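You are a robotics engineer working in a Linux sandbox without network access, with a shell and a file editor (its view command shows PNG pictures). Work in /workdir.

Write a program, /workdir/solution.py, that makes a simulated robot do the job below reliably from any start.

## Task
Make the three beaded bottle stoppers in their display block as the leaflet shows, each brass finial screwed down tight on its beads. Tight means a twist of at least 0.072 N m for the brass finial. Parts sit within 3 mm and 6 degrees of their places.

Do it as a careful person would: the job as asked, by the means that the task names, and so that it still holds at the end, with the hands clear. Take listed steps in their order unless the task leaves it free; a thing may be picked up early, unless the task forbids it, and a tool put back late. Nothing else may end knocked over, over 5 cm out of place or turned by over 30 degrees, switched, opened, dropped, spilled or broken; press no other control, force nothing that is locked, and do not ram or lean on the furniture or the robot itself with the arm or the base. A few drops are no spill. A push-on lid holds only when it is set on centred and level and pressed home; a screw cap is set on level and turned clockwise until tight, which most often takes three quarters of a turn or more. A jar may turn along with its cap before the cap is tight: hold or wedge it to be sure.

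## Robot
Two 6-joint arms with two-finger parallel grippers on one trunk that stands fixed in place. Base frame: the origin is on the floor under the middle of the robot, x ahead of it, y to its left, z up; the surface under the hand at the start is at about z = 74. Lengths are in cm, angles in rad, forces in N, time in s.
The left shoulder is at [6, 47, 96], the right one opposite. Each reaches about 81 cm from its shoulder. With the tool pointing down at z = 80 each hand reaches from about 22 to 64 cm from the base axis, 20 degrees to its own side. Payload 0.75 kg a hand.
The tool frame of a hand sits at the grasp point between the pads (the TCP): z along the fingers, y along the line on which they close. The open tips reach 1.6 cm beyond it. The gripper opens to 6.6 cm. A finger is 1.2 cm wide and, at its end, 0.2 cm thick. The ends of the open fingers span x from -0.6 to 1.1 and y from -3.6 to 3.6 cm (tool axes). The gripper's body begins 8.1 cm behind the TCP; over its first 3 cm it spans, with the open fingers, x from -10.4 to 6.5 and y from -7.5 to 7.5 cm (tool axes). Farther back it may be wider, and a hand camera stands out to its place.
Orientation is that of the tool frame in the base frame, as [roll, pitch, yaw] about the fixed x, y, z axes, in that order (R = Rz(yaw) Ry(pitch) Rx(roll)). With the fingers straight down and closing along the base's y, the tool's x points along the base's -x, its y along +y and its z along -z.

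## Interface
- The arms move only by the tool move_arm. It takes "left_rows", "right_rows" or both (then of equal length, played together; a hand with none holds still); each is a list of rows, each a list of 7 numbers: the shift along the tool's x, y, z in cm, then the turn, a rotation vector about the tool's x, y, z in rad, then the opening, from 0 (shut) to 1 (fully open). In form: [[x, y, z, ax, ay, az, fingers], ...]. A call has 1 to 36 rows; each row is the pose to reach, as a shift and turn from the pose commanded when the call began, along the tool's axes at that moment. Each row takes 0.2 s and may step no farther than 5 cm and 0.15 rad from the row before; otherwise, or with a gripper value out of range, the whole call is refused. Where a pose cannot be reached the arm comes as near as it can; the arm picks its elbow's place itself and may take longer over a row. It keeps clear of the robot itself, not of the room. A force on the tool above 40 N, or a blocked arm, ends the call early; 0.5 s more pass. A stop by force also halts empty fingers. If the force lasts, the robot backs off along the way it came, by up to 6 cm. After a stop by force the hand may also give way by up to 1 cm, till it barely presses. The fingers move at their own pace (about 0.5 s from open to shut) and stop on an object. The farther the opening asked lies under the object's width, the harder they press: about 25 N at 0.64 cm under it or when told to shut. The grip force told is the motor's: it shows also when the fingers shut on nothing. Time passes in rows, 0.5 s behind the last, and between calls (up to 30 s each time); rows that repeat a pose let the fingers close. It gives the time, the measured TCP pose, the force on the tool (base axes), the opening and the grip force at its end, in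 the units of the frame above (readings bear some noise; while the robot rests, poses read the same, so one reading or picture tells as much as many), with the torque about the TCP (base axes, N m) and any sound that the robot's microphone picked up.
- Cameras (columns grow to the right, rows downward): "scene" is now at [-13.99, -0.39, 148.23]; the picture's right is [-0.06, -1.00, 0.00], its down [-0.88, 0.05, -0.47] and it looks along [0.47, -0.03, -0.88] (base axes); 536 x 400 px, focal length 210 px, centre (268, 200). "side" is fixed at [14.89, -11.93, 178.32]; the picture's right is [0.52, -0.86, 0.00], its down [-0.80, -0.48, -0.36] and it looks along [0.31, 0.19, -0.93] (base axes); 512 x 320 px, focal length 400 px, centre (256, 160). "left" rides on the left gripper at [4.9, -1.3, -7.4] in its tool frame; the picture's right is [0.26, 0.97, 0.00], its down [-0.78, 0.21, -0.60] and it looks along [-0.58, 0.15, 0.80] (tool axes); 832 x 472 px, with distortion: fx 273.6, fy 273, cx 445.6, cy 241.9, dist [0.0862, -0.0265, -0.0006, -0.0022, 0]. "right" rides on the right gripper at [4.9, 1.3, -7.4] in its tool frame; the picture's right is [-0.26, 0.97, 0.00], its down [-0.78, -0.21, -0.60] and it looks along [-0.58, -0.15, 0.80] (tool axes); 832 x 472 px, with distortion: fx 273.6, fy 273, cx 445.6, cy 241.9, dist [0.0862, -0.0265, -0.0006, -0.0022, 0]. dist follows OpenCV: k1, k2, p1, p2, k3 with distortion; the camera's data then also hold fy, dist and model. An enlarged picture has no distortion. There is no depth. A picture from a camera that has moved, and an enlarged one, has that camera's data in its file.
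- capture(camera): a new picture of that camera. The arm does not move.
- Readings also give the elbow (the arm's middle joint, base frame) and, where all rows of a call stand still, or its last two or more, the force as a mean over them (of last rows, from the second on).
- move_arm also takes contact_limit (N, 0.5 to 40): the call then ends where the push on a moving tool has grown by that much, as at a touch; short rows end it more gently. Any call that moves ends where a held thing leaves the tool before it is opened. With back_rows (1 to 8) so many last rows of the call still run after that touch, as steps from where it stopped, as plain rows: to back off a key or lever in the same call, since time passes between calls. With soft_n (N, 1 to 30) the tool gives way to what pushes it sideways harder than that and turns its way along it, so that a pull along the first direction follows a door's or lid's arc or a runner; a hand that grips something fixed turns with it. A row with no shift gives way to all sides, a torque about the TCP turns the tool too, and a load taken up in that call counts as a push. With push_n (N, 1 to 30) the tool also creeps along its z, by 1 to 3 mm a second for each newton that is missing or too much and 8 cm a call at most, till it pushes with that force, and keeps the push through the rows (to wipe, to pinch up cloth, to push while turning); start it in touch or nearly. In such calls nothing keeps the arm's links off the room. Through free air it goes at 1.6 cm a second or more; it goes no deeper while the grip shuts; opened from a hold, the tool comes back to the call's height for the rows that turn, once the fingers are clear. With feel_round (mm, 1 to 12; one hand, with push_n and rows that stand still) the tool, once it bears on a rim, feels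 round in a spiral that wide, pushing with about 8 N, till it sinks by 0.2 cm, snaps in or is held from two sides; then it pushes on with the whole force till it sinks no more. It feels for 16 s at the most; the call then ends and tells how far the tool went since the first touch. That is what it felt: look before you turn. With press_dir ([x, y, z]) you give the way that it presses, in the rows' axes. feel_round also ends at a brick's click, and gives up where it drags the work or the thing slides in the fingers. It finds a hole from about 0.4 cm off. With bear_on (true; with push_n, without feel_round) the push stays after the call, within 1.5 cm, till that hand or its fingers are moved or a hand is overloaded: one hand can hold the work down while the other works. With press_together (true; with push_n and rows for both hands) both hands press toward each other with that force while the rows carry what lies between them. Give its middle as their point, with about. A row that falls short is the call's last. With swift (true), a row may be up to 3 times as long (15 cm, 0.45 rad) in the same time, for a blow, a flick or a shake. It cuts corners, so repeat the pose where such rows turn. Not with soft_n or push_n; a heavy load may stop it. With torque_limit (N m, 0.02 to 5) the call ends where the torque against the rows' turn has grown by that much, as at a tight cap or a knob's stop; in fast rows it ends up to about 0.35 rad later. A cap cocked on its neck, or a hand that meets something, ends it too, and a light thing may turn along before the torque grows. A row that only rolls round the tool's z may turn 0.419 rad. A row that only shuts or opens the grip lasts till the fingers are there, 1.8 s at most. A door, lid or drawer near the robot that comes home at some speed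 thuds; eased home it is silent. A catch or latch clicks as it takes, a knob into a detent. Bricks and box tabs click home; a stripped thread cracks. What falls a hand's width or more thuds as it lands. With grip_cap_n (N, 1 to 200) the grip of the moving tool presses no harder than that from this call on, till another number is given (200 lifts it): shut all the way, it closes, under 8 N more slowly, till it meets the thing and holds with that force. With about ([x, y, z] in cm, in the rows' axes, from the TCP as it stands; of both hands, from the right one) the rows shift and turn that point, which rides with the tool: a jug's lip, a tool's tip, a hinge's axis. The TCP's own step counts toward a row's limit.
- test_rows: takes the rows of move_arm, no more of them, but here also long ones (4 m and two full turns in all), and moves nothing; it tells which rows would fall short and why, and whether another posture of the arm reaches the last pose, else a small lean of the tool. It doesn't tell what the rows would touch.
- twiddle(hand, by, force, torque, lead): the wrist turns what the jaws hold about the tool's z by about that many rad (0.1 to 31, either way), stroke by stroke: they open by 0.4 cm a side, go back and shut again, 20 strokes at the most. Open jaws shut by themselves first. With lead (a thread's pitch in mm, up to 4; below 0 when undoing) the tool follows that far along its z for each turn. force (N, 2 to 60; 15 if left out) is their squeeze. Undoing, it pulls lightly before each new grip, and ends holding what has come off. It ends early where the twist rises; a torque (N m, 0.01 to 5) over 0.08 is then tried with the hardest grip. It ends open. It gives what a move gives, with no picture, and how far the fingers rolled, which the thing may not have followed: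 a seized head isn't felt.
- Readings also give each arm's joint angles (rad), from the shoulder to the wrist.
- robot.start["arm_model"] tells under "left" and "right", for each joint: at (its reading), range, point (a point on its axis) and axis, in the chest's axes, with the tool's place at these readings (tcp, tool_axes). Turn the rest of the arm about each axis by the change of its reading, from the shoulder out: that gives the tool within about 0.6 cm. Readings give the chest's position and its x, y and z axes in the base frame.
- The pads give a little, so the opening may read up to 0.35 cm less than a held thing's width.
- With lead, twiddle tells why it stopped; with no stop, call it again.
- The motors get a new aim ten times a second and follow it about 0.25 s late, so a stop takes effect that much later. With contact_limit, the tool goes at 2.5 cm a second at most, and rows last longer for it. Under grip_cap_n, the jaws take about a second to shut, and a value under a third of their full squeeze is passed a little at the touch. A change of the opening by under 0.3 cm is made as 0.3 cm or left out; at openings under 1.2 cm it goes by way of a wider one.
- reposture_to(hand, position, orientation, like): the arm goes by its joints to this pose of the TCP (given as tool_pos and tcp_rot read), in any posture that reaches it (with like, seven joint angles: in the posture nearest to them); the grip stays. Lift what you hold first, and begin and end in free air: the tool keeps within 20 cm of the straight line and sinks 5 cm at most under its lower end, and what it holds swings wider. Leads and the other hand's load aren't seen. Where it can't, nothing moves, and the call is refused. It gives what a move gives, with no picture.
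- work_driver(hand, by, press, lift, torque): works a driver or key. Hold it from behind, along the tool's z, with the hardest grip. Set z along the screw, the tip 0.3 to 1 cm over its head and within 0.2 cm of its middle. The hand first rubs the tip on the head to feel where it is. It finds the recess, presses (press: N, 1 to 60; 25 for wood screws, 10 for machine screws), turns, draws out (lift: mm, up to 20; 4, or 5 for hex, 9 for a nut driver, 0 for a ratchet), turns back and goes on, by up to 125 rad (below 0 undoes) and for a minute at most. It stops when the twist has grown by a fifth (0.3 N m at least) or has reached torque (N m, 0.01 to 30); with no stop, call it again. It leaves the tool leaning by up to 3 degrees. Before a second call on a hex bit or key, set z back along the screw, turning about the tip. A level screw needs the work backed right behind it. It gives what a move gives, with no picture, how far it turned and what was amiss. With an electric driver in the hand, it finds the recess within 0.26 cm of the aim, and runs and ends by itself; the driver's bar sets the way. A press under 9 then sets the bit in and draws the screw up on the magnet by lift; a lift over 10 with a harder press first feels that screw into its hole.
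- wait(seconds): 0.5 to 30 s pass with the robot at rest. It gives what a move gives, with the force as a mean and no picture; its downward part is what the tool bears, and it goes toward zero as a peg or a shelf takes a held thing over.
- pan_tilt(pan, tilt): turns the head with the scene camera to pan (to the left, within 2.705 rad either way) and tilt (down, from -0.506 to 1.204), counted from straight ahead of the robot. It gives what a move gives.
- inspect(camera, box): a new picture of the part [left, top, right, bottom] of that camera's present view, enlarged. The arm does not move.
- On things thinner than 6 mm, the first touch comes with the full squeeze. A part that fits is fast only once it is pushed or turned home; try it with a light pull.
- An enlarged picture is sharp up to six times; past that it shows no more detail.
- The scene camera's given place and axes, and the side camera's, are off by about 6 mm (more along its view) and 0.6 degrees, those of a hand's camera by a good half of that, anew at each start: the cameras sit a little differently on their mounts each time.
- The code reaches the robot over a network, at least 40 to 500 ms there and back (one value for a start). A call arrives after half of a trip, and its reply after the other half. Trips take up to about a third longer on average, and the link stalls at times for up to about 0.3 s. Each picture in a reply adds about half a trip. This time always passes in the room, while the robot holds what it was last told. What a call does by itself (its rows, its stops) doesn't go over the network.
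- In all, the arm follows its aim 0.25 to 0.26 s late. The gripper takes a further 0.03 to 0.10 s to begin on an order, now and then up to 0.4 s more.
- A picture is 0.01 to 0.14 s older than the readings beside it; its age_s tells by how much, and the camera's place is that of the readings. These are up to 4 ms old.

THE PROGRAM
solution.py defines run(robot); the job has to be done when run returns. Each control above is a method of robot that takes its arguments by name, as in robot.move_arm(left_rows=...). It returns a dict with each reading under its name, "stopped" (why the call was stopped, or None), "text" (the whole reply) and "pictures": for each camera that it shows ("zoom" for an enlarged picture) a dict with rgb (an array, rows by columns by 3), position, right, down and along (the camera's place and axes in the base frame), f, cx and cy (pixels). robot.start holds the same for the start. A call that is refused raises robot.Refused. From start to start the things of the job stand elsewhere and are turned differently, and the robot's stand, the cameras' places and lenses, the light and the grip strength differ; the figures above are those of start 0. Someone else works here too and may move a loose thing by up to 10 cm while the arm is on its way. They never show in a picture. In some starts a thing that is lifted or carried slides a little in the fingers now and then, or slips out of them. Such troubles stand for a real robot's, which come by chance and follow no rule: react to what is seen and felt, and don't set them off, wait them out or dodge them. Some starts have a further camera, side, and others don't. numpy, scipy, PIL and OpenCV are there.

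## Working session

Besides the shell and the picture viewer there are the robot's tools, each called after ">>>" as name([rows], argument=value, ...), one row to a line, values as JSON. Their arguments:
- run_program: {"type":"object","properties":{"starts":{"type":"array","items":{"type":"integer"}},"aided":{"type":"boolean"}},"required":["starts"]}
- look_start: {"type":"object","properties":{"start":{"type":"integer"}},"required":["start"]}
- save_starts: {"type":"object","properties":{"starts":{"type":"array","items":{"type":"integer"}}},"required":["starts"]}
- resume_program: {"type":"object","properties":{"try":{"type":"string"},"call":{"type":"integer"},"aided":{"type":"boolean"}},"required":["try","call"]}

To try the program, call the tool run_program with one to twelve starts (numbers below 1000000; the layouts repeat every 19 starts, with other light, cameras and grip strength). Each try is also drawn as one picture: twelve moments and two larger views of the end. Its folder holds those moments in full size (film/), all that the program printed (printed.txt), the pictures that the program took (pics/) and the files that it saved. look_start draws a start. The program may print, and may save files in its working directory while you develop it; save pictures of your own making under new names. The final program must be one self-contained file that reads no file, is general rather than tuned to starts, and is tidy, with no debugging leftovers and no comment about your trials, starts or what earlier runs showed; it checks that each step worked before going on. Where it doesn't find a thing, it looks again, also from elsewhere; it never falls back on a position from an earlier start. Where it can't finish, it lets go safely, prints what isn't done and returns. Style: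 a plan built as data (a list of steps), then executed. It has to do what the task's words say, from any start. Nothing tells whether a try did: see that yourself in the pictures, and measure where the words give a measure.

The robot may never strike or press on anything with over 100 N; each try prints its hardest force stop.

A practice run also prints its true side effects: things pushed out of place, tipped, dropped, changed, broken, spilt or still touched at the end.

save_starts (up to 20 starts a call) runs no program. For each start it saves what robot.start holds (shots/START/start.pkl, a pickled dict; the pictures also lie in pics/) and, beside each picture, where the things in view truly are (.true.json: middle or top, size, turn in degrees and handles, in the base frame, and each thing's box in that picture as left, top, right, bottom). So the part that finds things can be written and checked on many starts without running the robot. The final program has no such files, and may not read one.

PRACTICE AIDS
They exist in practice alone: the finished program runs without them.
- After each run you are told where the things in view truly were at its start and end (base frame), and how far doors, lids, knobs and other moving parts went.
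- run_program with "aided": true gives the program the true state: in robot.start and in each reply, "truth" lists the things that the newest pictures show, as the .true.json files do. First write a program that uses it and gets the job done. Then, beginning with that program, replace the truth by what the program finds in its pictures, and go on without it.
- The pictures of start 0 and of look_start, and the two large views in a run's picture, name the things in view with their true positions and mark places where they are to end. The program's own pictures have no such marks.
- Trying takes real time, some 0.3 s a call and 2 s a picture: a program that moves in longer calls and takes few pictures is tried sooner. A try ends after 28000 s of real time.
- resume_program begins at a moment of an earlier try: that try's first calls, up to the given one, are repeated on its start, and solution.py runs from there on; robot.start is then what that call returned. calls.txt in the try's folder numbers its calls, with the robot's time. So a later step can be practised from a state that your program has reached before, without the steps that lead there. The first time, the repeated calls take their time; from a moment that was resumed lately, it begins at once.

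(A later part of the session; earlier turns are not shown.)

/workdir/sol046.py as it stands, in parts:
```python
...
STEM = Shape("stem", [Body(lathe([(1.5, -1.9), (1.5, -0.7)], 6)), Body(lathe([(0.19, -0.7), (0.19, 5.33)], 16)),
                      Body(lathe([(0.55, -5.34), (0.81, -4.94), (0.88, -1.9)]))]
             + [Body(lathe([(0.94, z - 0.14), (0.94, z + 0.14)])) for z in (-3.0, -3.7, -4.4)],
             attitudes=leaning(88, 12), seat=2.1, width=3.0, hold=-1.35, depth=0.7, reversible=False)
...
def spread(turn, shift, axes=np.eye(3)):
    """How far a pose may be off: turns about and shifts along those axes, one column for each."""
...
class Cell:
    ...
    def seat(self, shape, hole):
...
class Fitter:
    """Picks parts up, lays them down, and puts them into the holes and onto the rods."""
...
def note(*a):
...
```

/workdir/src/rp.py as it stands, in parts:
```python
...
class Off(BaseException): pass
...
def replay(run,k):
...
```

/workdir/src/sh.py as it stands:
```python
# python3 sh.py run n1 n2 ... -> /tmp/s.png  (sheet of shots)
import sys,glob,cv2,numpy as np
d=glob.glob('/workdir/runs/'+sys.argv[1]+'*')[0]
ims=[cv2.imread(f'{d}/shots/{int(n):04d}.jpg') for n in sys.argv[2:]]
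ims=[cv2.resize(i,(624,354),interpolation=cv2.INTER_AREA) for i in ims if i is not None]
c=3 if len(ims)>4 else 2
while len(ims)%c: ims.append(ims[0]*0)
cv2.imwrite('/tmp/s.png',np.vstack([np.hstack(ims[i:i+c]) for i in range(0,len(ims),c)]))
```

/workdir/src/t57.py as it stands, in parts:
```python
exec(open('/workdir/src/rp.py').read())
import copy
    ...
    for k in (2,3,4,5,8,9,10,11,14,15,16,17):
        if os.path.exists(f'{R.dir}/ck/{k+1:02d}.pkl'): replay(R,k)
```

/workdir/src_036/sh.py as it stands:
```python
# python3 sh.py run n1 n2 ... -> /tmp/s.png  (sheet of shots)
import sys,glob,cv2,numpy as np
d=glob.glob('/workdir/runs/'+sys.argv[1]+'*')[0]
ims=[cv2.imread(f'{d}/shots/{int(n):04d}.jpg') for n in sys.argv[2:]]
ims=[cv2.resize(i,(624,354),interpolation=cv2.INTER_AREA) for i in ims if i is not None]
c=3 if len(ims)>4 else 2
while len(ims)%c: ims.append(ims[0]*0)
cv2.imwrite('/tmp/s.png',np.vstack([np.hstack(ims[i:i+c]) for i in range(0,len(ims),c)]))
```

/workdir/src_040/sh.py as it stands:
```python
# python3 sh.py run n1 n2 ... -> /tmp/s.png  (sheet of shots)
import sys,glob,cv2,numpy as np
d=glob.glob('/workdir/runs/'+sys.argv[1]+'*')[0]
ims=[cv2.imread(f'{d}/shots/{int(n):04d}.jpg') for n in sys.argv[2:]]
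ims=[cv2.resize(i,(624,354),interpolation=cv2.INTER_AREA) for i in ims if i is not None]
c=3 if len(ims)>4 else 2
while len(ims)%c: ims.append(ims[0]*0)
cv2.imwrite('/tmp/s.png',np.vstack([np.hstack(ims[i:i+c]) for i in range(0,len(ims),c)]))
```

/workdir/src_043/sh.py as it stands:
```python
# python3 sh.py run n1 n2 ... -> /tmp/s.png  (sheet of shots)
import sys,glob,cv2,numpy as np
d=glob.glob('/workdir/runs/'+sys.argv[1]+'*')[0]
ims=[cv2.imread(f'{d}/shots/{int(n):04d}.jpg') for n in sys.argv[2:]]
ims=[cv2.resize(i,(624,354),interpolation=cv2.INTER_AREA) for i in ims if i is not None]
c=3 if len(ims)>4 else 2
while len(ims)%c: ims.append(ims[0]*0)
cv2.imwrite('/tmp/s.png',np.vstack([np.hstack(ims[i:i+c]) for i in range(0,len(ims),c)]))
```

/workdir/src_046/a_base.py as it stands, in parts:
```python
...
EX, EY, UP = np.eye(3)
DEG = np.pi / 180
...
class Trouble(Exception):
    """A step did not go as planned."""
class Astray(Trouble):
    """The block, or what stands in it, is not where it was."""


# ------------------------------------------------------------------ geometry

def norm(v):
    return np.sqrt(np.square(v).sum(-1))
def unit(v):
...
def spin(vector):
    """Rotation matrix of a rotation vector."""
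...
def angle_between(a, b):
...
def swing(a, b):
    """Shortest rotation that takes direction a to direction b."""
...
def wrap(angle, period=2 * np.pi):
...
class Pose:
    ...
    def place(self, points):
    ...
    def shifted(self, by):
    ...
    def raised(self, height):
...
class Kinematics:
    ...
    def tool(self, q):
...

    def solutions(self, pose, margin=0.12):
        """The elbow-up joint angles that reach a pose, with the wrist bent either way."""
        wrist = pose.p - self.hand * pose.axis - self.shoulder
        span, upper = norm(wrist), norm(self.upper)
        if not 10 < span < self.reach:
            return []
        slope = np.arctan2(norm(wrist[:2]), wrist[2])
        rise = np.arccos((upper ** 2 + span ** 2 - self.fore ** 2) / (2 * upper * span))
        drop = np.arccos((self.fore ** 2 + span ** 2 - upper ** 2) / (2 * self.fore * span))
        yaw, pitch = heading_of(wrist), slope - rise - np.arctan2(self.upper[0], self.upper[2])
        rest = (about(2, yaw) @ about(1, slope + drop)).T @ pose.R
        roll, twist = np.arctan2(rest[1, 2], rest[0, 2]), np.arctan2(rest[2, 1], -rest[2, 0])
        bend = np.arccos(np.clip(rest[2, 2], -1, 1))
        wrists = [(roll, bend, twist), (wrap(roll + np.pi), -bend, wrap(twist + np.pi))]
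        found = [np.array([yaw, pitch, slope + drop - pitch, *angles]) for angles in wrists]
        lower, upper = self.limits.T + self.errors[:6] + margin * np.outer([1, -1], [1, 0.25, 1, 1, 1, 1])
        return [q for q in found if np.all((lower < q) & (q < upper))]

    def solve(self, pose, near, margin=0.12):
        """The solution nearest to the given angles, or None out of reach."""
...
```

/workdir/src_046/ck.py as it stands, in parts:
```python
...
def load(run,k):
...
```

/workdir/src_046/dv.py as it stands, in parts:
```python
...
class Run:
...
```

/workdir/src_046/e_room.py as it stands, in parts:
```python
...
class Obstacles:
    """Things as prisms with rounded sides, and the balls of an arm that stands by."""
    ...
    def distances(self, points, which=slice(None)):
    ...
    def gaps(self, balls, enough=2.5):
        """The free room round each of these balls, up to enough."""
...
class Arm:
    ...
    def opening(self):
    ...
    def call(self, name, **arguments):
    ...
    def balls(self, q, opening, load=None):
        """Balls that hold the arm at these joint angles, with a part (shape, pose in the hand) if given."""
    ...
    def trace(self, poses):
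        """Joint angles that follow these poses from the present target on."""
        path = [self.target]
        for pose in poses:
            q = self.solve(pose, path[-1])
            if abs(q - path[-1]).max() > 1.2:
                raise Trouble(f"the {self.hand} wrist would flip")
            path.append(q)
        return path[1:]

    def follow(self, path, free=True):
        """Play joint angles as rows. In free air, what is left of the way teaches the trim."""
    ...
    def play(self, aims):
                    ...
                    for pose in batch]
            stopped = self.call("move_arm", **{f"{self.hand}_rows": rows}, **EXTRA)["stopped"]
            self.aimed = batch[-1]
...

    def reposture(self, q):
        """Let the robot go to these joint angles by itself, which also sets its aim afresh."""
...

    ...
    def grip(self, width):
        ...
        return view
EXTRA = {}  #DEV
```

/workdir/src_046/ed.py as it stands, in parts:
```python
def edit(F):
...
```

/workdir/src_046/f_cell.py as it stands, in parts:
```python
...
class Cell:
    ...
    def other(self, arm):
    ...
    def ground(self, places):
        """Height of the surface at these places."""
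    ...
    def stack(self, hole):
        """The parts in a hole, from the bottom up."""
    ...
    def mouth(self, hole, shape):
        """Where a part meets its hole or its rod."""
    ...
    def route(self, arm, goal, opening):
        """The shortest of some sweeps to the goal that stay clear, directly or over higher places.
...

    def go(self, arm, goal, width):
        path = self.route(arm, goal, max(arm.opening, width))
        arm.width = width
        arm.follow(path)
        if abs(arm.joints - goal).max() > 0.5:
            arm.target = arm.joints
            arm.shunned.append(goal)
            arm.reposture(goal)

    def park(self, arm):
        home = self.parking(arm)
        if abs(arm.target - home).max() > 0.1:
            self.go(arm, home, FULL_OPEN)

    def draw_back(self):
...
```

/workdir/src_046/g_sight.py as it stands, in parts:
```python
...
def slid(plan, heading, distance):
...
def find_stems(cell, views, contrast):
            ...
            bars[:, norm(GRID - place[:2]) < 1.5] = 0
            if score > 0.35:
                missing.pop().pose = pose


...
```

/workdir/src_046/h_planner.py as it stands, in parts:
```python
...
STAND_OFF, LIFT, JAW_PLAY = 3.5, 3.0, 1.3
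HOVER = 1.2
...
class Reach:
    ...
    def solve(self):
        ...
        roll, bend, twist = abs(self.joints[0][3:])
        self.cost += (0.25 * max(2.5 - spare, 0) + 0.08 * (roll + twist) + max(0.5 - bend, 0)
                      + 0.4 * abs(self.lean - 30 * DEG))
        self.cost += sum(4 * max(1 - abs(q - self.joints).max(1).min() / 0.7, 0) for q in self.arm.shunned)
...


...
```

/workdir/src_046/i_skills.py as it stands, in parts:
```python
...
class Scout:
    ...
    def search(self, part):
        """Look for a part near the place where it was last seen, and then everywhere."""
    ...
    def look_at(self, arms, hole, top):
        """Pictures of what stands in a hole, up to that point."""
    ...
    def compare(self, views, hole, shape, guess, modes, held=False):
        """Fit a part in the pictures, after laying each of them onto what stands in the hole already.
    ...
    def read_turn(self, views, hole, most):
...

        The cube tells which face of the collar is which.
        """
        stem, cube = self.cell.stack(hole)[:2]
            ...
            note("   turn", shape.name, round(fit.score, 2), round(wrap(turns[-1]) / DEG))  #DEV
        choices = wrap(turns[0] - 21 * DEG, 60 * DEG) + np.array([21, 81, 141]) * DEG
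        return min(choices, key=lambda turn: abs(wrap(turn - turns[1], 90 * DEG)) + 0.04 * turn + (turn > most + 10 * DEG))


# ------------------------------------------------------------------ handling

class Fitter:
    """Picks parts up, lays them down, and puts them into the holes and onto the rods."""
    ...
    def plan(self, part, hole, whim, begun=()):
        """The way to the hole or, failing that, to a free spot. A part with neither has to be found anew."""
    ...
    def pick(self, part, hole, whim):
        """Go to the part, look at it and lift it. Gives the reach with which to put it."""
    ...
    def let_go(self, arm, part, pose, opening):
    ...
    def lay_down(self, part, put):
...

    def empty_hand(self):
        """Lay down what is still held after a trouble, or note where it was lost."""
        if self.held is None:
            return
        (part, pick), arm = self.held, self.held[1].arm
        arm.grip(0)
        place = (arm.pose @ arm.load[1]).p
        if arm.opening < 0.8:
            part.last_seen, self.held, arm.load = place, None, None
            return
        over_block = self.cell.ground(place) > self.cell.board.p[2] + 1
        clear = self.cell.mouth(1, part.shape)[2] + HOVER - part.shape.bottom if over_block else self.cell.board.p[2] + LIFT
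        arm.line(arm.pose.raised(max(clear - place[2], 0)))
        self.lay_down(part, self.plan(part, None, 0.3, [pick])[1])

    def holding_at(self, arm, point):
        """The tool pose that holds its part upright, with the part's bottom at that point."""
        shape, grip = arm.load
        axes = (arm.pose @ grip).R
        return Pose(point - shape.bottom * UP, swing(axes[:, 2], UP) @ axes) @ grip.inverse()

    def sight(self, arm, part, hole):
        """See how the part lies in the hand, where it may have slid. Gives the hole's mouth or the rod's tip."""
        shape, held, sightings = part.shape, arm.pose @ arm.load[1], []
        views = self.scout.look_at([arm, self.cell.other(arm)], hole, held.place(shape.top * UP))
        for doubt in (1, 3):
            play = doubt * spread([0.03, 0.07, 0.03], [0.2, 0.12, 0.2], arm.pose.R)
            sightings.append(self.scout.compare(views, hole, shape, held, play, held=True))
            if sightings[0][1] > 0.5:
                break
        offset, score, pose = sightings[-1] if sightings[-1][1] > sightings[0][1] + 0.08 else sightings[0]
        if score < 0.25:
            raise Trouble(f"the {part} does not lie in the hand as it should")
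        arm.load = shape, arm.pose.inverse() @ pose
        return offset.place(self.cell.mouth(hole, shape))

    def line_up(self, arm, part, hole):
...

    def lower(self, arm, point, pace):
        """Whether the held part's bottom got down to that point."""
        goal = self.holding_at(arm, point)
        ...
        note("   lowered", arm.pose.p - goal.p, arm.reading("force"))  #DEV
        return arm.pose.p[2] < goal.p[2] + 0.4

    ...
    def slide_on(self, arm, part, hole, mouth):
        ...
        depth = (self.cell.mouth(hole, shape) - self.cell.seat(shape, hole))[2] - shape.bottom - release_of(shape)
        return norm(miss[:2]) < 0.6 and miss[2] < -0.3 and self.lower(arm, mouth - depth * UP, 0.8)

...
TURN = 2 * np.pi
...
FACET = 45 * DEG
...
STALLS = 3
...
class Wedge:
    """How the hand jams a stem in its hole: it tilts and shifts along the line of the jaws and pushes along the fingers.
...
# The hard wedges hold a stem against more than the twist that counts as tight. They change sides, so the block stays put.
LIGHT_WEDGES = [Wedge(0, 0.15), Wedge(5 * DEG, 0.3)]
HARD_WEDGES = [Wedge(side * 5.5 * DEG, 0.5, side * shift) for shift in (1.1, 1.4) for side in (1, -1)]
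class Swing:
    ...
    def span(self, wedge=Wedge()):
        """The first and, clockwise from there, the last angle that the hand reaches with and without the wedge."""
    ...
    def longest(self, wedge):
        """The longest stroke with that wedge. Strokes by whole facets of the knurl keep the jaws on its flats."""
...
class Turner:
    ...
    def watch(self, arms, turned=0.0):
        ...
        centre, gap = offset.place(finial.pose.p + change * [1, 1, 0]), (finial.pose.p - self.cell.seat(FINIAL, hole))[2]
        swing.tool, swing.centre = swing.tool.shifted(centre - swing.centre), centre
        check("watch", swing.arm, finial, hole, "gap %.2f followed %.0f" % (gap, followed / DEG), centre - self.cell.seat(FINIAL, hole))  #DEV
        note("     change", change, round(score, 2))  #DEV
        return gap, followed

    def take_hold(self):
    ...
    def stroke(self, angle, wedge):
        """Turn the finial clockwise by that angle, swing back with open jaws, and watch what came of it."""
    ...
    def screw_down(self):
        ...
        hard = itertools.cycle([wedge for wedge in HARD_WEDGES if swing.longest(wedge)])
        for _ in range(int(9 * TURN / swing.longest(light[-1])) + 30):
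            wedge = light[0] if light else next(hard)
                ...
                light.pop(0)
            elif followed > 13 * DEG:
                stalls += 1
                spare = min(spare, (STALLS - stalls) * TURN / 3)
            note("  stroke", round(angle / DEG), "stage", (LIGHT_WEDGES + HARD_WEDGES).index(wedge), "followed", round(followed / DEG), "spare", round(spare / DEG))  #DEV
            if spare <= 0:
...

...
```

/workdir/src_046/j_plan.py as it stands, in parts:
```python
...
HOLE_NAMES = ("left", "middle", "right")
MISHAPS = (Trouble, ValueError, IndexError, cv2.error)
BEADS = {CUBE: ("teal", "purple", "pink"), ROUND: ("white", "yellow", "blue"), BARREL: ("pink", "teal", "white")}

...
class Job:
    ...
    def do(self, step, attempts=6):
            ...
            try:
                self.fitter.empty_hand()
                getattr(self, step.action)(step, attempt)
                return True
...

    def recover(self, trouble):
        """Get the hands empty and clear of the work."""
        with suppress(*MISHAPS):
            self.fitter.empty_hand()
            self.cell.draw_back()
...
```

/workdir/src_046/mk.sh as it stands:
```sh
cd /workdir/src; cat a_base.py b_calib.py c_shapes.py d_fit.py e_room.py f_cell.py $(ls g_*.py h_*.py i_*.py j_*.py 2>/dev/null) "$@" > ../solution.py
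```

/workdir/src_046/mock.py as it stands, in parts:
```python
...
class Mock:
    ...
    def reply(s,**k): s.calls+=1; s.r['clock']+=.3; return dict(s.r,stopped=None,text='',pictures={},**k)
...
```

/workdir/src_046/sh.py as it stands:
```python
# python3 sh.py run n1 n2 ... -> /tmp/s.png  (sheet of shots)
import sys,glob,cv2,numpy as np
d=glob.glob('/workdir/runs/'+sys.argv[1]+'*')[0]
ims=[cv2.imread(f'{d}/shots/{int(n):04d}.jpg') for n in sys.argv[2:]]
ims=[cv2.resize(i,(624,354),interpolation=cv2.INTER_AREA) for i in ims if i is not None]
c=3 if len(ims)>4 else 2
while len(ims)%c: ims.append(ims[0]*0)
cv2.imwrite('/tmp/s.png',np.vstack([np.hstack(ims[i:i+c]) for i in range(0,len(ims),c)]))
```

```bash
cd /workdir/src; sed -n 1,118p c_shapes.py; grep -hv "^put on\|^off" /tmp/t57a.txt /tmp/t57b.txt | cut -c1-110
```

```text
# -------------------------------------------------------------------- shapes

def lathe(profile, sides=32):
    """Corners of a body turned about z from a list of (radius, height)."""
    return np.array([radius * level(turn) + height * UP
                     for radius, height in profile for turn in np.arange(sides) * 2 * np.pi / sides])


def arc(radius, middle, first, last, steps):
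    """Profile of a ball between two latitudes."""
    return [(radius * np.cos(a), middle + radius * np.sin(a)) for a in np.linspace(first, last, steps)]


def corners_of(*spans):
    return np.array(list(itertools.product(*spans)), float)


def circle(radius, centre, facing=None):
    """Edge samples of a circle on a face, or round a wall when no facing is given."""
    return np.array([[centre + radius * out, np.cross(UP, out) * radius * np.pi / 16] + 2 * [
        out if facing is None else facing] for out in lathe([(1, 0)])])


class Body:
    """A convex body: the planes of its faces, and edge samples as (point, run, normal, other normal)."""

    def __init__(self, corners, pitch=0.16):
        hull, edges = ConvexHull(corners), []
        for face, neighbours in enumerate(hull.neighbors):
            for k, other in enumerate(neighbours):
                normals = hull.equations[[face, other], :3]
                if other > face and normals[0] @ normals[1] < 0.9999:
                    start, end = corners[np.delete(hull.simplices[face], k)]
                    count = int(np.ceil(norm(end - start) / pitch))
                    run = (end - start) / count
                    edges += [[start + run * (n + 0.5), run, *normals] for n in range(count)]
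        self.corners, self.edges = corners, np.array(edges)
        self.planes = np.unique(hull.equations.round(4), axis=0)
        self.middle, self.half = (corners.max(0) + corners.min(0)) / 2, np.ptp(corners, axis=0) / 2
        self.radius = norm(corners - self.middle).max()
        widest = norm((corners - self.middle)[:, :2]).max()
        self.rounding = widest if widest < 1.2 * self.half[:2].min() else 0

    def hides(self, eye, points, swell):
        """Which of the points lie behind the body, once that is grown by the swell."""
        rays = points - eye
        near = norm(np.cross(unit(rays), self.middle - eye)) < self.radius + swell
        rates = rays[near] @ self.planes[:, :3].T
        times = (swell - self.planes @ np.r_[eye, 1]) / np.where(rates == 0, 1e-9, rates)
        near[near] = np.where(rates < 0, times, 0).max(1, initial=0) < np.where(rates < 0, 1, times).min(1, initial=1)
        return near


class Shape:
    """A thing made of convex bodies, with the lines that show on it.

    A part also has the attitudes in which it rests, the height of its seat over the block, and its grip:
    the width, the height on the part, and how far beyond the TCP that height is held.
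    """

    def __init__(self, name, bodies, lines=(), padding=0.2, attitudes=(), seat=0.0, width=0.0, hold=0.0, depth=0.95,
                 reversible=True):
        self.name, self.bodies, self.padding, self.attitudes, self.seat = name, bodies, padding, attitudes, seat
        self.width, self.hold, self.depth, self.reversible = width, hold, depth, reversible
        self.edges = np.concatenate([body.edges for body in bodies] + list(lines))
        fold = np.sum(self.edges[:, 2] * self.edges[:, 3], axis=1)
        self.sharp = (fold < np.cos(32 * DEG)) | (fold > 0.99999)
        self.corners = np.concatenate([body.corners for body in bodies])
        self.bottom, self.top = self.corners[:, 2].min(), self.corners[:, 2].max()
        self.radius = norm(self.corners).max()
        self.balls = np.array([(0, 0, body.middle[2] + z * max(body.half[2] - body.half[0], 0), body.half[0])
                               for body in bodies for z in (-1, 0, 1)])

    def standing(self, place, axes, ground):
        """The pose in which it rests on the ground with those axes."""
        return Pose(np.r_[place[:2], ground - (self.corners @ axes[2]).min()], axes)


def bore(radius):
    return [circle(radius, 0.9 * end * UP, end * UP) for end in (-1, 1)]


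def rounded_box(half, radius):
    corner = np.unique(abs(lathe(arc(radius, 0, 0, np.pi / 2, 4), 12)).round(6), axis=0)
    return np.concatenate([(corner + half - radius) * signs for signs in corners_of(*[(-1, 1)] * 3)])


def leaning(tilt, step, whole=360):
    """Axes whose z is tilted by so many degrees, toward headings a step apart."""
    return [about(2, heading * DEG) @ about(1, tilt * DEG) for heading in range(0, whole, step)]


CUBE = Shape("cube", [Body(rounded_box(np.array([0.925, 0.925, 0.895]), 0.1))], bore(0.29),
             attitudes=leaning(0, 15, 90) + leaning(90, 15, 180), seat=2.3, width=1.85)
ROUND = Shape("round", [Body(lathe(arc(1.146, 0, -0.9, 0.9, 9)))], bore(0.345),
              attitudes=leaning(0, 360) + leaning(55, 24) + leaning(75, 24) + leaning(90, 20, 180), seat=4.1, width=2.3)
BARREL = Shape("barrel", [Body(lathe([(0.755, 0.9 * end), (0.865, 0.785 * end), (0.865, 0.54 * end), (0.81, 0.45 * end)]))
                          for end in (-1, 1)] + [Body(lathe([(0.81, -0.45), (0.865, -0.36), (0.865, 0.36), (0.81, 0.45)]))],
               bore(0.34), attitudes=leaning(0, 360) + leaning(90, 18, 180), seat=5.9, width=1.73)
FINIAL = Shape("finial", [Body(lathe([(0.81, -0.85), (0.81, 0.15)] + [(r, 0.15 + 0.77 * z) for r, z in arc(0.795, 0, 0.2, 1.45, 6)]))],
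               [circle(0.81, 0.15 * UP)], attitudes=leaning(0, 360) + leaning(90, 18) + leaning(180, 360), seat=7.65, width=1.6, depth=1.08, reversible=False)
STEM = Shape("stem", [Body(lathe([(1.5, -1.9), (1.5, -0.7)], 6)), Body(lathe([(0.19, -0.7), (0.19, 5.33)], 16)),
                      Body(lathe([(0.55, -5.34), (0.81, -4.94), (0.88, -1.9)]))]
             + [Body(lathe([(0.94, z - 0.14), (0.94, z + 0.14)])) for z in (-3.0, -3.7, -4.4)],
             attitudes=leaning(88, 12), seat=2.1, width=3.0, hold=-1.35, depth=0.7, reversible=False)
COLLAR, ROD = Shape("collar", STEM.bodies[:1]), Shape("rod", STEM.bodies[1:2])
HOLES = np.outer([7, 0, -7], EY)
BLOCK = Shape("block", [Body(corners_of((-3.16, 3.16), (-10.98, 10.98), (-3.55, 0)), 0.4),
                        Body(corners_of((-3.95, 3.95), (-11.5, 11.5), (-4.2, -3.55)), 0.4)],
              [circle(1.025, hole, UP) for hole in HOLES])
BOARD = Shape("board", [Body(corners_of((-16, 16), (-40, 40), (-1.2, -0.2)), 1.0),
                        Body(corners_of((-15.6, 15.6), (-39.6, 39.6), (-0.2, 0)), 1.0)], padding=0)
TABLE = Shape("table", [Body(corners_of((-45, 45), (-150, 150), (-9, 0)), 99)], padding=0)
LEAFLET = Shape("leaflet", [Body(corners_of((0, 0.2), (-21, 21), (0.25, 30.25)), 1.0)], padding=0.4)
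REST = Shape("rest", [Body(corners_of((0, 1.3), (-1.2, 1.2), (-4.6, 3.2)), 9)], padding=0)
FINGERS = [Shape("finger", [
start88 220 cube fixed 0.68 free 0.75 gain 0.07 guess tilt 0 fit tilt 2 true 0 dp [0.   0.01 0.03]
start88 245 round fixed 0.66 free 0.68 gain 0.02 guess tilt 0 fit tilt 2 true 1 dp [ 0.03 -0.   -0.03]
start88 269 barrel fixed 0.35 free 0.45 gain 0.09 guess tilt 0 fit tilt 5 true 0 dp [-0.02  0.11  0.02]
start88 288 finial fixed 0.66 free 0.63 gain -0.03 guess tilt 0 fit tilt 1 true 0 dp [ 0.02  0.   -0.01]
start88 526 cube fixed 0.50 free 0.55 gain 0.05 guess tilt 0 fit tilt 4 true 4 dp [ 0.05  0.01 -0.05]
start88 547 round fixed 0.46 free 0.43 gain -0.03 guess tilt 1 fit tilt 7 true 1 dp [0.02 0.11 0.  ]
start88 566 barrel fixed 0.35 free 0.35 gain 0.00 guess tilt 0 fit tilt 2 true 0 dp [-0.01 -0.08  0.09]
start89 117 cube fixed 0.72 free 0.77 gain 0.05 guess tilt 1 fit tilt 0 true 0 dp [-0.    0.02  0.01]
start89 189 barrel fixed 0.39 free 0.40 gain 0.01 guess tilt 0 fit tilt 4 true 1 dp [-0.07 -0.05  0.  ]
start89 209 finial fixed 0.64 free 0.65 gain 0.00 guess tilt 0 fit tilt 1 true 0 dp [0.   0.01 0.01]
start89 502 cube fixed 0.54 free 0.62 gain 0.08 guess tilt 0 fit tilt 6 true 1 dp [ 0.01  0.02 -0.01]
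start92 201 cube fixed 0.71 free 0.69 gain -0.02 guess tilt 0 fit tilt 2 true 0 dp [-0.01  0.    0.01]
start92 222 round fixed 0.82 free 0.79 gain -0.03 guess tilt 0 fit tilt 1 true 0 dp [0.01 0.01 0.01]
start92 287 finial fixed 0.77 free 0.79 gain 0.03 guess tilt 0 fit tilt 1 true 1 dp [ 0.   -0.01 -0.01]
start92 549 cube fixed 0.60 free 0.68 gain 0.07 guess tilt 0 fit tilt 2 true 1 dp [0.02 0.03 0.02]
start92 568 round fixed 0.73 free 0.75 gain 0.03 guess tilt 0 fit tilt 1 true 1 dp [0.   0.01 0.02]
start92 585 barrel fixed 0.46 free 0.47 gain 0.00 guess tilt 0 fit tilt 0 true 0 dp [0.01 0.02 0.  ]
start92 603 finial fixed 0.72 free 0.71 gain -0.02 guess tilt 0 fit tilt 1 true 0 dp [ 0.   -0.    0.01]
start92 805 cube fixed 0.65 free 0.68 gain 0.03 guess tilt 0 fit tilt 4 true 4 dp [0.02 0.   0.01]
start92 828 round fixed 0.73 free 0.77 gain 0.04 guess tilt 0 fit tilt 2 true 1 dp [ 0.   -0.   -0.01]
start92 851 barrel fixed 0.46 free 0.48 gain 0.02 guess tilt 0 fit tilt 1 true 1 dp [-0.   -0.01  0.  ]
start92 871 finial fixed 0.70 free 0.70 gain -0.01 guess tilt 0 fit tilt 1 true 0 dp [-0. -0. -0.]
```

```bash
cd /workdir/src; pkill -f t57.py; cat > /tmp/e1.py <<'EOF'
exec(open('/workdir/src/ed.py').read())
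with edit('a_base.py') as e:
    e('''    """The block, or what stands in it, is not where it was."""
''','''    """The block, or what stands in it, is not where it was."""


class Stranded(Trouble):
    """An arm could not take one of the poses on its way."""
''')
    e('''    def solutions(self, pose, margin=0.12):
''','''    def eased(self, pose):
        """The pose, with the fingers turned outward by a few degrees if the arm has no length to spare for it."""
        line = pose.p - self.shoulder
        cosine = (line @ line + self.hand ** 2 - (self.reach - 0.7) ** 2) / (2 * norm(line) * self.hand)
        turn = np.clip(angle_between(pose.axis, line) - np.arccos(np.clip(cosine, -1, 1)), 0, 8 * DEG)
        return Pose(pose.p, spin(turn * unit(np.cross(pose.axis, line))) @ pose.R)

    def solutions(self, pose, margin=0.12):
''')
with edit('e_room.py') as e:
    e('''            q = self.solve(pose, path[-1])
''','''            q = self.solve(self.kinematics.eased(pose), path[-1])
''')
    e.span('''            stopped = self.call("move_arm"''','''    def reposture(''','''            reply = self.call("move_arm", **{f"{self.hand}_rows": rows})
            self.aimed = batch[-1]
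            if reply["stopped"] or "out of reach" in reply["text"]:
                self.aimed, self.target = self.told, self.joints
                with suppress(Trouble):
                    self.reposture(self.joints)
                kind = Trouble if reply["stopped"] else Stranded
                raise kind(f"the {self.hand} arm stopped: {reply['stopped'] or 'out of reach'}")

''')
    e('''EXTRA = {}  #DEV
''','')
with edit('f_cell.py') as e:
    e.span('''    def go(self, arm, goal, width):''','''    def park(''','''    def go(self, arm, goal, width):
        """A wrist may stall or flip as it passes its straight posture. The way is then planned anew from there."""
        for _ in range(3):
            path = self.route(arm, goal, max(arm.opening, width))
            arm.width = width
            with suppress(Stranded):
                arm.follow(path)
                if abs(arm.joints - goal).max() < 0.5:
                    return
            arm.target = arm.joints
        arm.shunned.append(goal)
        arm.reposture(goal)

''')
with edit('g_sight.py') as e:
    e('''            if score > 0.35:
                missing.pop()''','''            if score > 0.35 and Obstacles(screens, []).distances(pose.place(STEM.balls[:, :3])).min() > -0.1:
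                missing.pop()''')
with edit('h_planner.py') as e:
    e('''        self.cost += (0.25 * max(2.5 - spare, 0) + 0.08 * (roll + twist) + max(0.5 - bend, 0)
                      + 0.4 * abs(self.lean - 30 * DEG))''','''        self.cost += (0.25 * max(2.5 - spare, 0) + max(1.3 - spare, 0) + 0.08 * (roll + twist) + max(0.5 - bend, 0)
                      + 0.4 * abs(self.lean - 30 * DEG))''')
with edit('i_skills.py') as e:
    e.span('''        choices = wrap(turns[0] - 21 * DEG''','''

# ------------------------------------------------------------------ handling''','''        choices = wrap(turns[0] - 5 * DEG, 60 * DEG) + np.array([5, 65, 125]) * DEG
        misses = abs(wrap(choices - turns[1], 90 * DEG))
        best = np.argmin(misses + 0.1 * abs(choices) + (choices > most + 20 * DEG))
        return choices[best] if misses[best] < 0.5 * choices[best] else 0.0
''')
    e('''        The cube tells which face of the collar is which.
''','''        The cube tells which face of the collar is which, and a turn counts only if the cube has shared it.
''')
    e.span('''    def empty_hand(self):''','''    def holding_at(''','''    def empty_hand(self):
        """Lay down what is still held after a trouble, or note where it was lost."""
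        for lay in (self.lay_aside, self.lay_aside, self.lay_aside, self.lay_here):
            if self.held is not None:
                with suppress(Trouble):
                    lay(*self.held)

    def lay_aside(self, part, pick):
        arm = pick.arm
        arm.grip(0)
        part.last_seen = place = (arm.pose @ arm.load[1]).p
        if arm.opening < 0.8:
            self.held, arm.load = None, None
            return
        over_block = self.cell.ground(place) > self.cell.board.p[2] + 1
        clear = self.cell.mouth(1, part.shape)[2] + HOVER - part.shape.bottom if over_block else self.cell.board.p[2] + LIFT
        arm.line(arm.pose.raised(max(clear - place[2], 0)))
        self.lay_down(part, self.plan(part, None, 0.3, [pick])[1])

    def lay_here(self, part, pick):
        """Lower the part as far as there is room, and let go of it."""
        arm, low = pick.arm, pick.arm.pose
        obstacles = self.cell.obstacles(arm)
        for pose in [low.raised(-depth) for depth in np.arange(0, 30, 0.3)]:
            q = arm.kinematics.solve(pose, arm.target)
            if q is None or obstacles.gaps(arm.balls(q, arm.opening, arm.load)).min() < 0:
                break
            low = pose
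        with suppress(Trouble):
            arm.line(low)
        self.let_go(arm, part, None, pick.opening(part.shape))

''')
    e.span('''    def sight(self, arm, part, hole):''','''        if score < 0.25:
            raise Trouble(f"the {part} does not lie''','''    def sight(self, arm, part, hole):
        """See how the part lies in the hand, where it may have slid. Gives the hole's mouth or the rod's tip.

        A small part shows its tilt poorly, so a fit with more play has to be clearly better to count.
        """
        shape, held, sightings = part.shape, arm.pose @ arm.load[1], []
        views = self.scout.look_at([arm, self.cell.other(arm)], hole, held.place(shape.top * UP))
        play = spread([0.03, 0.07, 0.03], [0.2, 0.12, 0.2], arm.pose.R)
        for modes in [spread([0, 0, 0.03], 0.2)] * (shape is not STEM) + [play, 3 * play]:
            offset, score, pose = self.scout.compare(views, hole, shape, held, modes, held=True)
            sightings.append((score - 0.09 * len(sightings), score, offset, pose))
            if modes is play and score > 0.5:
                break
        _, score, offset, pose = max(sightings, key=lambda sighting: sighting[0])
''')
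    e('''    def lower(self, arm, point, pace):
        """Whether the held part's bottom got down to that point."""''','''    def lower(self, arm, point, pace, slack=0.4):
        """Whether the held part's bottom got down to that point, or so much over it."""''')
    e('''goal.p[2] + 0.4''','''goal.p[2] + slack''')
    e('''self.lower(arm, mouth - depth * UP, 0.8)''','''self.lower(arm, mouth - depth * UP, 0.8, 1.2)''')
    e('''LIGHT_WEDGES = [Wedge(0, 0.15), Wedge(5 * DEG, 0.3)]''','''LIGHT_WEDGES = [Wedge(0, 0.15), Wedge(5 * DEG, 0.3), Wedge(6.5 * DEG, 0.5)]''')
    e('''        swing.tool, swing.centre = swing.tool.shifted(centre - swing.centre), centre
''','''        swing.tool, swing.centre = swing.tool.shifted(centre - swing.centre), centre
        drift = offset.place(self.cell.stack(hole)[0].pose.p) - self.cell.stack(hole)[0].pose.p
        for part in self.cell.stack(hole):
            part.pose = part.pose.shifted(drift * [0.4, 0.4, 0])
''')
    e.span('''        for _ in range(int(9 * TURN / swing.longest(light[-1])) + 30):''','''            note("  stroke"''','''        for _ in range(100):
            wedge = light[0] if light else next(hard)
            angle = min(swing.longest(wedge), FACET if wedge.shift else np.inf)
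            gap, followed = self.stroke(angle, wedge)
            spare -= (angle - followed) * (gap < 0.2)
            if light and followed > max(0.35 * angle, 13 * DEG):
                light.pop(0)
            elif wedge.shift and followed > 13 * DEG and gap < 0.3:
                stalls += 1
                spare = min(spare, (STALLS - stalls) * TURN / 2)
''')
with edit('j_plan.py') as e:
    e('''                self.fitter.empty_hand()
                getattr''','''                getattr''')
EOF
python3 /tmp/e1.py; cat ed.py; grep -n "def screw_down" -A24 i_skills.py
```

```text
def edit(F):
    class E:
        def __enter__(s): s.t=open('/workdir/src/'+F).read(); return s
        def __exit__(s,k,*a):
            if k is None: open('/workdir/src/'+F,'w').write(s.t)
        def __call__(s,a,b):
            assert s.t.count(a)==1,(s.t.count(a),a); s.t=s.t.replace(a,b)
        def span(s,a,z,b):
            assert s.t.count(a)==1,(s.t.count(a),a); i=s.t.index(a); j=s.t.index(z,i) if z else len(s.t); s.t=s.t[:i]+b+s.t[j:]
    return E()
534:    def screw_down(self):
535-        """Turn the finial down onto the beads, and on until the hard wedges no longer hold the stem or the jaws slip."""
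536-        swing, gap, stalls, spare = self.swing, release_of(FINIAL), 0, 4 * TURN
537-        light = [wedge for wedge in LIGHT_WEDGES if swing.longest(wedge)]
538-        hard = itertools.cycle([wedge for wedge in HARD_WEDGES if swing.longest(wedge)])
539-        for _ in range(100):
540-            wedge = light[0] if light else next(hard)
541-            angle = min(swing.longest(wedge), FACET if wedge.shift else np.inf)
542-            gap, followed = self.stroke(angle, wedge)
543-            spare -= (angle - followed) * (gap < 0.2)
544-            if light and followed > max(0.35 * angle, 13 * DEG):
545-                light.pop(0)
546-            elif wedge.shift and followed > 13 * DEG and gap < 0.3:
547-                stalls += 1
548-                spare = min(spare, (STALLS - stalls) * TURN / 2)
549-            note("  stroke", round(angle / DEG), "stage", (LIGHT_WEDGES + HARD_WEDGES).index(wedge), "followed", round(followed / DEG), "spare", round(spare / DEG))  #DEV
550-            if spare <= 0:
551-                break
552-        if spare > 0 or gap > 0.3:
553-            raise Trouble("the finial does not come down on the beads")
554-
555-    def face_front(self):
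556-        """Turn the whole stopper until it shows the faces that the leaflet shows."""
557-        swing, (stem, cube) = self.swing, self.cell.stack(self.hole)[:2]
558-        for _ in range(8):
```

```bash
cd /workdir/src; cat > /tmp/e1.py <<'EOF'
exec(open('/workdir/src/ed.py').read())
with edit('i_skills.py') as e:
    e('''followed > 13 * DEG and gap < 0.3:''','''followed > 13 * DEG:''')
    e('''                with suppress(Trouble):
                    lay(*self.held)''','''                with suppress(*MISHAPS):
                    lay(*self.held)''')
with edit('j_plan.py') as e:
    e('''MISHAPS = (Trouble, ValueError, IndexError, cv2.error)
''','')
with edit('a_base.py') as e:
    e('''    """An arm could not take one of the poses on its way."""
''','''    """An arm could not take one of the poses on its way."""


MISHAPS = (Trouble, ValueError, IndexError, cv2.error)
''')
EOF
python3 /tmp/e1.py; awk '/STEP 16/,/STEP 17/' /workdir/runs/046_start88/log.txt | grep -v "spot?" | cut -c1-200; cat > t58.py <<'EOF'
import re,sys,glob,numpy as np,collections
S=collections.defaultdict(list)
for run in sys.argv[1:]:
  for d in sorted(glob.glob('/workdir/runs/'+run+'*')):
    for l in open(d+'/log.txt'):
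        m=re.search(r'examine (\w+ \w+) (\[.*?\)\]) ',l)
        if m:
            L=eval(m[2]); S[m[1]].append(max(s for s,n in L if n==m[1]))
for k,v in sorted(S.items()): print(k,len(v),sorted(v)[:9],np.median(v))
EOF
python3 t58.py 046 038
```

```text
 883 1725.6 ==== STEP 16 put on the white barrel (right stopper) cpu 400
 883 1725.6 way white barrel L(0,20) >(-30,20)
 885 1732.3 examine white barrel [(0.45, 'white barrel')] [61.03 46.08 76.23] [-0.07 -0.06 -0.06] [0. 0. 1.]
 885 1732.3 way white barrel L(0,20) >(-30,20)
 889 1739.2 gripped white barrel 1.65 [0.05 0.07 0.92] [0.22 0.   0.95]
 893 1745.0    base [(0.6, array([0.15, 0.12, 0.15])), (0.49, array([-0.06, -0.14,  0.11]))]
 893 1745.0    part 0.28 [-1.57 -0.09 -0.03 -0.15  0.11  0.16]
 893 1745.0    base [(0.6, array([0.15, 0.12, 0.15])), (0.47, array([0.16, 0.13, 0.13]))]
 893 1745.0    part 0.26 [-5.24  6.06 -0.24 -0.15  0.09  0.14]
 894 1747.9    above [ 0.03  0.03 -0.07]  | true [52.6, 14.0, 88.2] yaw -3.0 tilt 1 stem [52.1, 14.1, 81.5] yaw -105.0 tilt 0
 895 1749.7    lowered [ 0.23 -0.16  0.89] [0.3, -0.9, 11.8]
 898 1751.2    base [(0.6, array([0.19, 0.05, 0.2 ])), (0.43, array([-0.  , -0.24,  0.12]))]
 898 1751.2    part 0.23 [-0.4  -0.63  0.03  0.04 -0.02 -0.05]
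 898 1751.2    base [(0.6, array([0.19, 0.05, 0.2 ])), (0.45, array([ 0.11, -0.19,  0.3 ]))]
 898 1751.2    part 0.26 [ 2.69 12.99  1.29 -0.19  0.01  0.1 ]
 898 1751.2 TROUBLE put on the white barrel (right stopper) the white barrel does not lie in the hand as it should 
 900 1755.0 way white barrel L(0,20) >(-60,20)
 905 1763.9 way white barrel L(-60,20) >(-30,20)
 907 1766.0 examine white barrel [(0.35, 'white barrel')] [34.16  0.03 76.2 ] [0.1  0.1  0.01] [0. 0. 1.]
 907 1766.0 TROUBLE put on the white barrel (right stopper) the white barrel is not where it was 
 920 1789.4 way white barrel L(-75,20) >(-75,20)
 923 1807.1 examine white barrel [(0.66, 'white barrel')] [34.3  -0.2  76.27] [-0.06 -0.02  0.09] [0. 0. 1.]
 923 1807.1 way white barrel L(-75,20) >(-45,20)
 928 1815.6 gripped white barrel 1.68 [ 0.31 -0.01  0.97] [0.22 0.   0.95]
 932 1820.5    base [(0.6, array([0.19, 0.06, 0.21])), (0.43, array([ 0.02, -0.18,  0.1 ]))]
 932 1820.5    part 0.33 [-0.01  1.25  0.05  0.05  0.12  0.05]
 932 1820.5    base [(0.6, array([0.19, 0.06, 0.21])), (0.43, array([ 0.15, -0.05,  0.31]))]
 932 1820.5    part 0.39 [-0.7   0.77  0.05  0.03  0.14  0.09]
 933 1823.6    above [ 0.   -0.06  0.05]  | true [52.2, 14.1, 88.2] yaw -3.0 tilt 0 stem [52.2, 14.0, 81.5] yaw -105.0 tilt 0
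 934 1825.4    lowered [-0.05  0.07 -0.13] [-0.8, -0.3, 0.6]
 936 1825.4    base [(0.65, array([0.16, 0.12, 0.16])), (0.47, array([0.05, 0.05, 0.04]))]
 936 1825.4    part 0.3 [-0.27  0.11  0.   -0.02 -0.03  0.  ]
 936 1825.4    base [(0.65, array([0.16, 0.12, 0.16])), (0.46, array([0.17, 0.13, 0.15]))]
 936 1825.4    part 0.3 [ 0.06  0.1   0.21 -0.03 -0.03 -0.  ]
 936 1825.4    miss [-0.05 -0.02 -0.98]  | true [52.1, 14.1, 86.8] yaw -3.0 tilt 0 stem [52.2, 14.0, 81.5] yaw -105.0 tilt 1
 937 1828.5    lowered [-0.09  0.01 -0.16] [0.3, 0.0, 0.4]
 941 1831.5    base [(0.59, array([0.18, 0.  , 0.  ])), (0.51, array([-0.06, -0.18,  0.12]))]
 941 1831.5    part 0.48 [-0.59  0.25  2.53  0.12 -0.05  0.07]
 941 1831.5    confirm 0.48 [ 0.12 -0.05  0.07]  | true [52.2, 14.0, 85.3] yaw -4.0 tilt 0 stem [52.2, 14.0, 81.5] yaw -105.0 tilt 0
 941 1831.5 ==== STEP 17 put on the brass finial (right stopper) cpu 419
blue round 28 [-0.13, 0.66, 0.72, 0.72, 0.75, 0.76, 0.76, 0.76, 0.77] 0.78
brass finial 67 [0.63, 0.64, 0.65, 0.66, 0.67, 0.67, 0.69, 0.7, 0.71] 0.77
pink barrel 23 [-0.09, 0.58, 0.69, 0.7, 0.74, 0.76, 0.78, 0.78, 0.78] 0.79
pink cube 26 [-0.11, 0.64, 0.67, 0.69, 0.7, 0.75, 0.77, 0.78, 0.78] 0.785
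purple cube 23 [0.64, 0.7, 0.74, 0.74, 0.75, 0.76, 0.77, 0.78, 0.79] 0.8
steel stem 75 [0.3, 0.51, 0.51, 0.51, 0.52, 0.56, 0.56, 0.57, 0.58] 0.67
teal barrel 22 [-0.1, 0.47, 0.58, 0.6, 0.69, 0.71, 0.72, 0.72, 0.72] 0.74
teal cube 39 [0.29, 0.71, 0.72, 0.73, 0.73, 0.74, 0.75, 0.75, 0.75] 0.8
white barrel 21 [0.35, 0.45, 0.63, 0.66, 0.66, 0.67, 0.71, 0.72, 0.75] 0.76
white round 22 [0.66, 0.7, 0.71, 0.76, 0.76, 0.78, 0.78, 0.78, 0.79] 0.8
yellow round 25 [0.02, 0.69, 0.73, 0.77, 0.78, 0.78, 0.79, 0.79, 0.79] 0.8
```

```bash
cd /workdir/src; python3 sh.py 046_start88 892 893 931 932 >/dev/null 2>&1; ls -la /tmp/s.png
```

```text
-rw-r--r-- 1 agent agent 1214348 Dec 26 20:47 /tmp/s.png
```

View /tmp/s.png

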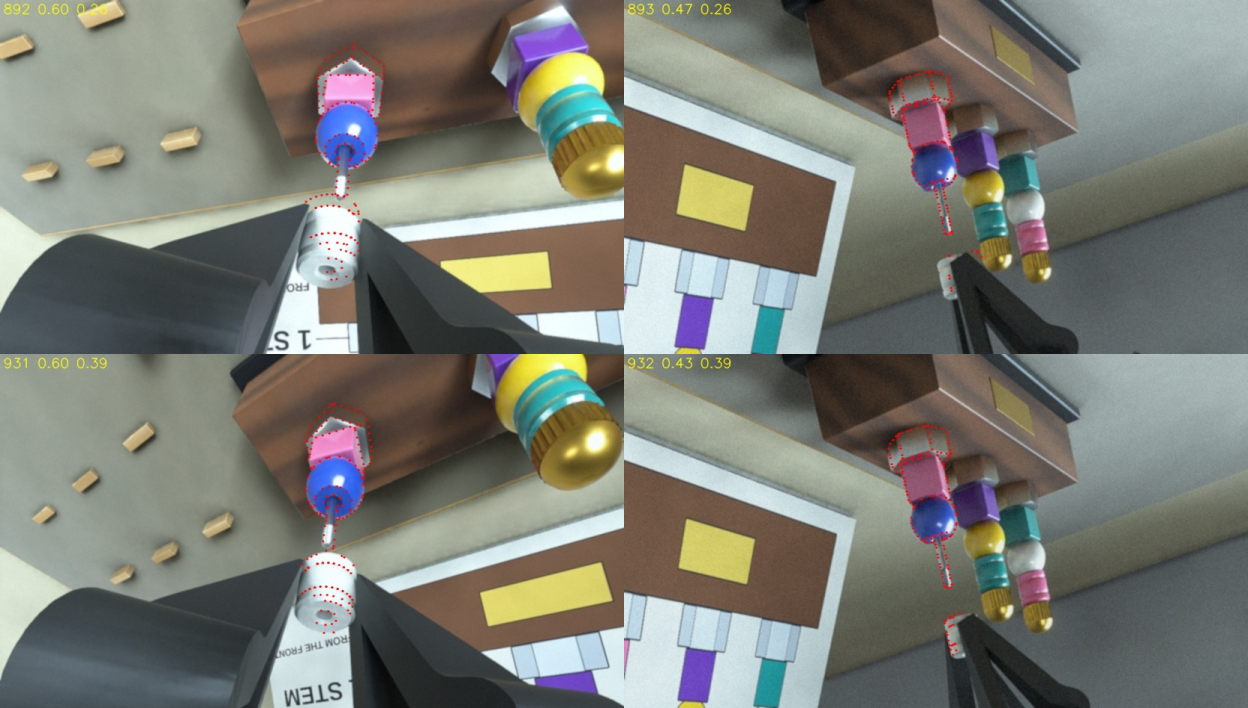

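```bash
cd /workdir/src; cat > t59.py <<'EOF'
exec(open('/workdir/src/rp.py').read())
def sight(self,arm,part,hole):
    n=SPY.n; shape,held=part.shape,arm.pose@arm.load[1]
    views=self.scout.look_at([arm,self.cell.other(arm)],hole,held.place(shape.top*UP)); o=[]
    T=[t for t in SPY.last.get('truth') or [] if shape.name in t['name']]
    t=min(T,key=lambda t:norm(np.array(t['centre'])-held.p),default=None)
    S=[t for t in SPY.last.get('truth') or [] if 'stem' in t['name']]
    s=min(S,key=lambda t:norm(np.array(t['centre'])-held.p),default=None)
    for play in (spread([0,0,.03],.2),spread([0,0,.03],.3),spread([0,0,.03],.45),spread([0.03, 0.07, 0.03], [0.2, 0.12, 0.2], arm.pose.R)):
        off,sc,p=self.scout.compare(views,hole,shape,held,play,held=True)
        o.append('%.2f %s'%(sc,p.p-off.place(self.cell.seat(STEM,hole))-(np.array(t['centre'])-s['centre']) if t and s else ''))
    print(R.dir[-7:],n,shape.name,' | '.join(o),flush=True)
    raise Off()
Fitter.sight=sight
print_=print
for name in sys.argv[1:]:
    R=Run('046_start'+name)
    for k in (4,10,16):
        if os.path.exists(f'{R.dir}/ck/{k+1:02d}.pkl'): replay(R,k)
EOF
(python3 t59.py 88 90 94 78 > /tmp/t57a.txt 2>&1 &) ; python3 t59.py 92 87 80 93 > /tmp/t57b.txt 2>&1 ; sleep 10; grep -hv "^put on\|^off" /tmp/t57a.txt /tmp/t57b.txt
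```

```text
start88 269 barrel 0.35 [-0.09  0.1   0.04] | 0.42 [-0.12  0.03  0.09] | 0.37 [-0.07  0.17  0.04] | 0.40 [-0.12 -0.    0.06]
start88 566 barrel 0.35 [-0.03 -0.1   0.08] | 0.45 [ 0.    0.07 -0.05] | 0.46 [ 0.01  0.06 -0.07] | 0.48 [-0.    0.06 -0.05]
start88 891 barrel 0.30 [-0.43  0.19  0.01] | 0.25 [-0.48  0.19  0.05] | 0.25 [-0.48  0.19  0.05] | 0.27 [-0.45  0.18  0.02]
start90 167 barrel 0.64 [-0.08  0.06 -0.06] | 0.63 [-0.09  0.05 -0.06] | 0.66 [-0.08  0.07 -0.07] | 0.68 [-0.07  0.07 -0.07]
start90 841 barrel 0.49 [-0.01  0.03  0.05] | 0.48 [-0.01  0.02  0.05] | 0.46 [-0.01  0.02  0.05] | 0.50 [-0.01  0.03  0.05]
start94 153 barrel 0.49 [-0.1   0.02  0.07] | 0.47 [-0.11  0.03  0.08] | 0.48 [-0.13  0.04  0.09] | 0.40 [ 0.08 -0.08 -0.1 ]
start94 444 barrel 0.42 [ 0.05 -0.05 -0.03] | 0.41 [ 0.08 -0.05 -0.04] | 0.42 [ 0.07 -0.06 -0.05] | 0.42 [ 0.14 -0.08 -0.05]
start94 734 barrel 0.49 [ 0.06 -0.1   0.  ] | 0.50 [ 0.03 -0.15 -0.01] | 0.48 [ 0.03 -0.15 -0.01] | 0.52 [ 0.06 -0.09 -0.01]
start78 266 barrel 0.61 [ 0.02 -0.11  0.02] | 0.61 [ 0.02 -0.11  0.01] | 0.58 [ 0.   -0.12 -0.01] | 0.63 [ 0.01 -0.1  -0.  ]
start78 599 barrel 0.60 [0.08 0.01 0.06] | 0.53 [0.03 0.03 0.08] | 0.45 [-0.08 -0.34  0.25] | 0.53 [0.12 0.04 0.08]
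start78 1102 barrel 0.53 [ 0.05 -0.07 -0.01] | 0.55 [ 0.06 -0.05 -0.03] | 0.58 [ 0.09 -0.04 -0.05] | 0.57 [ 0.05 -0.06 -0.01]
start92 585 barrel 0.46 [ 0.1   0.05 -0.01] | 0.47 [ 0.1   0.04 -0.01] | 0.47 [ 0.1   0.04 -0.01] | 0.47 [ 0.1   0.03 -0.02]
start92 851 barrel 0.46 [-0.02  0.05 -0.05] | 0.47 [-0.02  0.05 -0.05] | 0.47 [-0.03  0.04 -0.05] | 0.50 [-0.02  0.06 -0.06]
start87 158 barrel 0.60 [0.04 0.08 0.01] | 0.55 [-0.    0.07  0.03] | 0.56 [-0.01  0.05  0.04] | 0.58 [-0.01  0.04  0.04]
start87 554 barrel 0.59 [-0.07 -0.02 -0.06] | 0.60 [-0.03 -0.03 -0.09] | 0.59 [-0.02 -0.03 -0.08] | 0.63 [-0.   -0.04 -0.1 ]
start87 880 barrel 0.42 [-0.   -0.05  0.04] | 0.43 [ 0.   -0.05  0.03] | 0.41 [-0.05 -0.02  0.07] | 0.51 [ 0.01 -0.06  0.  ]
start80 173 barrel 0.64 [-0.12  0.02 -0.  ] | 0.65 [-0.11  0.02 -0.01] | 0.64 [-0.12  0.03 -0.01] | 0.63 [-0.11  0.02 -0.01]
start80 472 barrel 0.52 [-0.01 -0.    0.01] | 0.51 [-0.03 -0.01  0.02] | 0.50 [-0.03 -0.02  0.03] | 0.57 [0.   0.01 0.01]
start80 789 barrel 0.50 [-0.09  0.2   0.07] | 0.47 [-0.09  0.2   0.05] | 0.48 [-0.09  0.21  0.04] | 0.44 [-0.09  0.2   0.07]
start93 158 barrel 0.63 [-0.07  0.01 -0.01] | 0.63 [-0.06  0.01 -0.01] | 0.63 [-0.06  0.    0.  ] | 0.59 [-0.08  0.    0.02]
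start93 575 barrel 0.45 [-0.13  0.07  0.14] | 0.43 [-0.14  0.08  0.14] | 0.44 [-0.16  0.06  0.14] | 0.51 [-0.13  0.06  0.14]
start93 880 barrel 0.41 [-0.05  0.12 -0.03] | 0.49 [ 0.05  0.08 -0.07] | 0.49 [ 0.04  0.07 -0.08] | 0.48 [ 0.04  0.07 -0.07]
```

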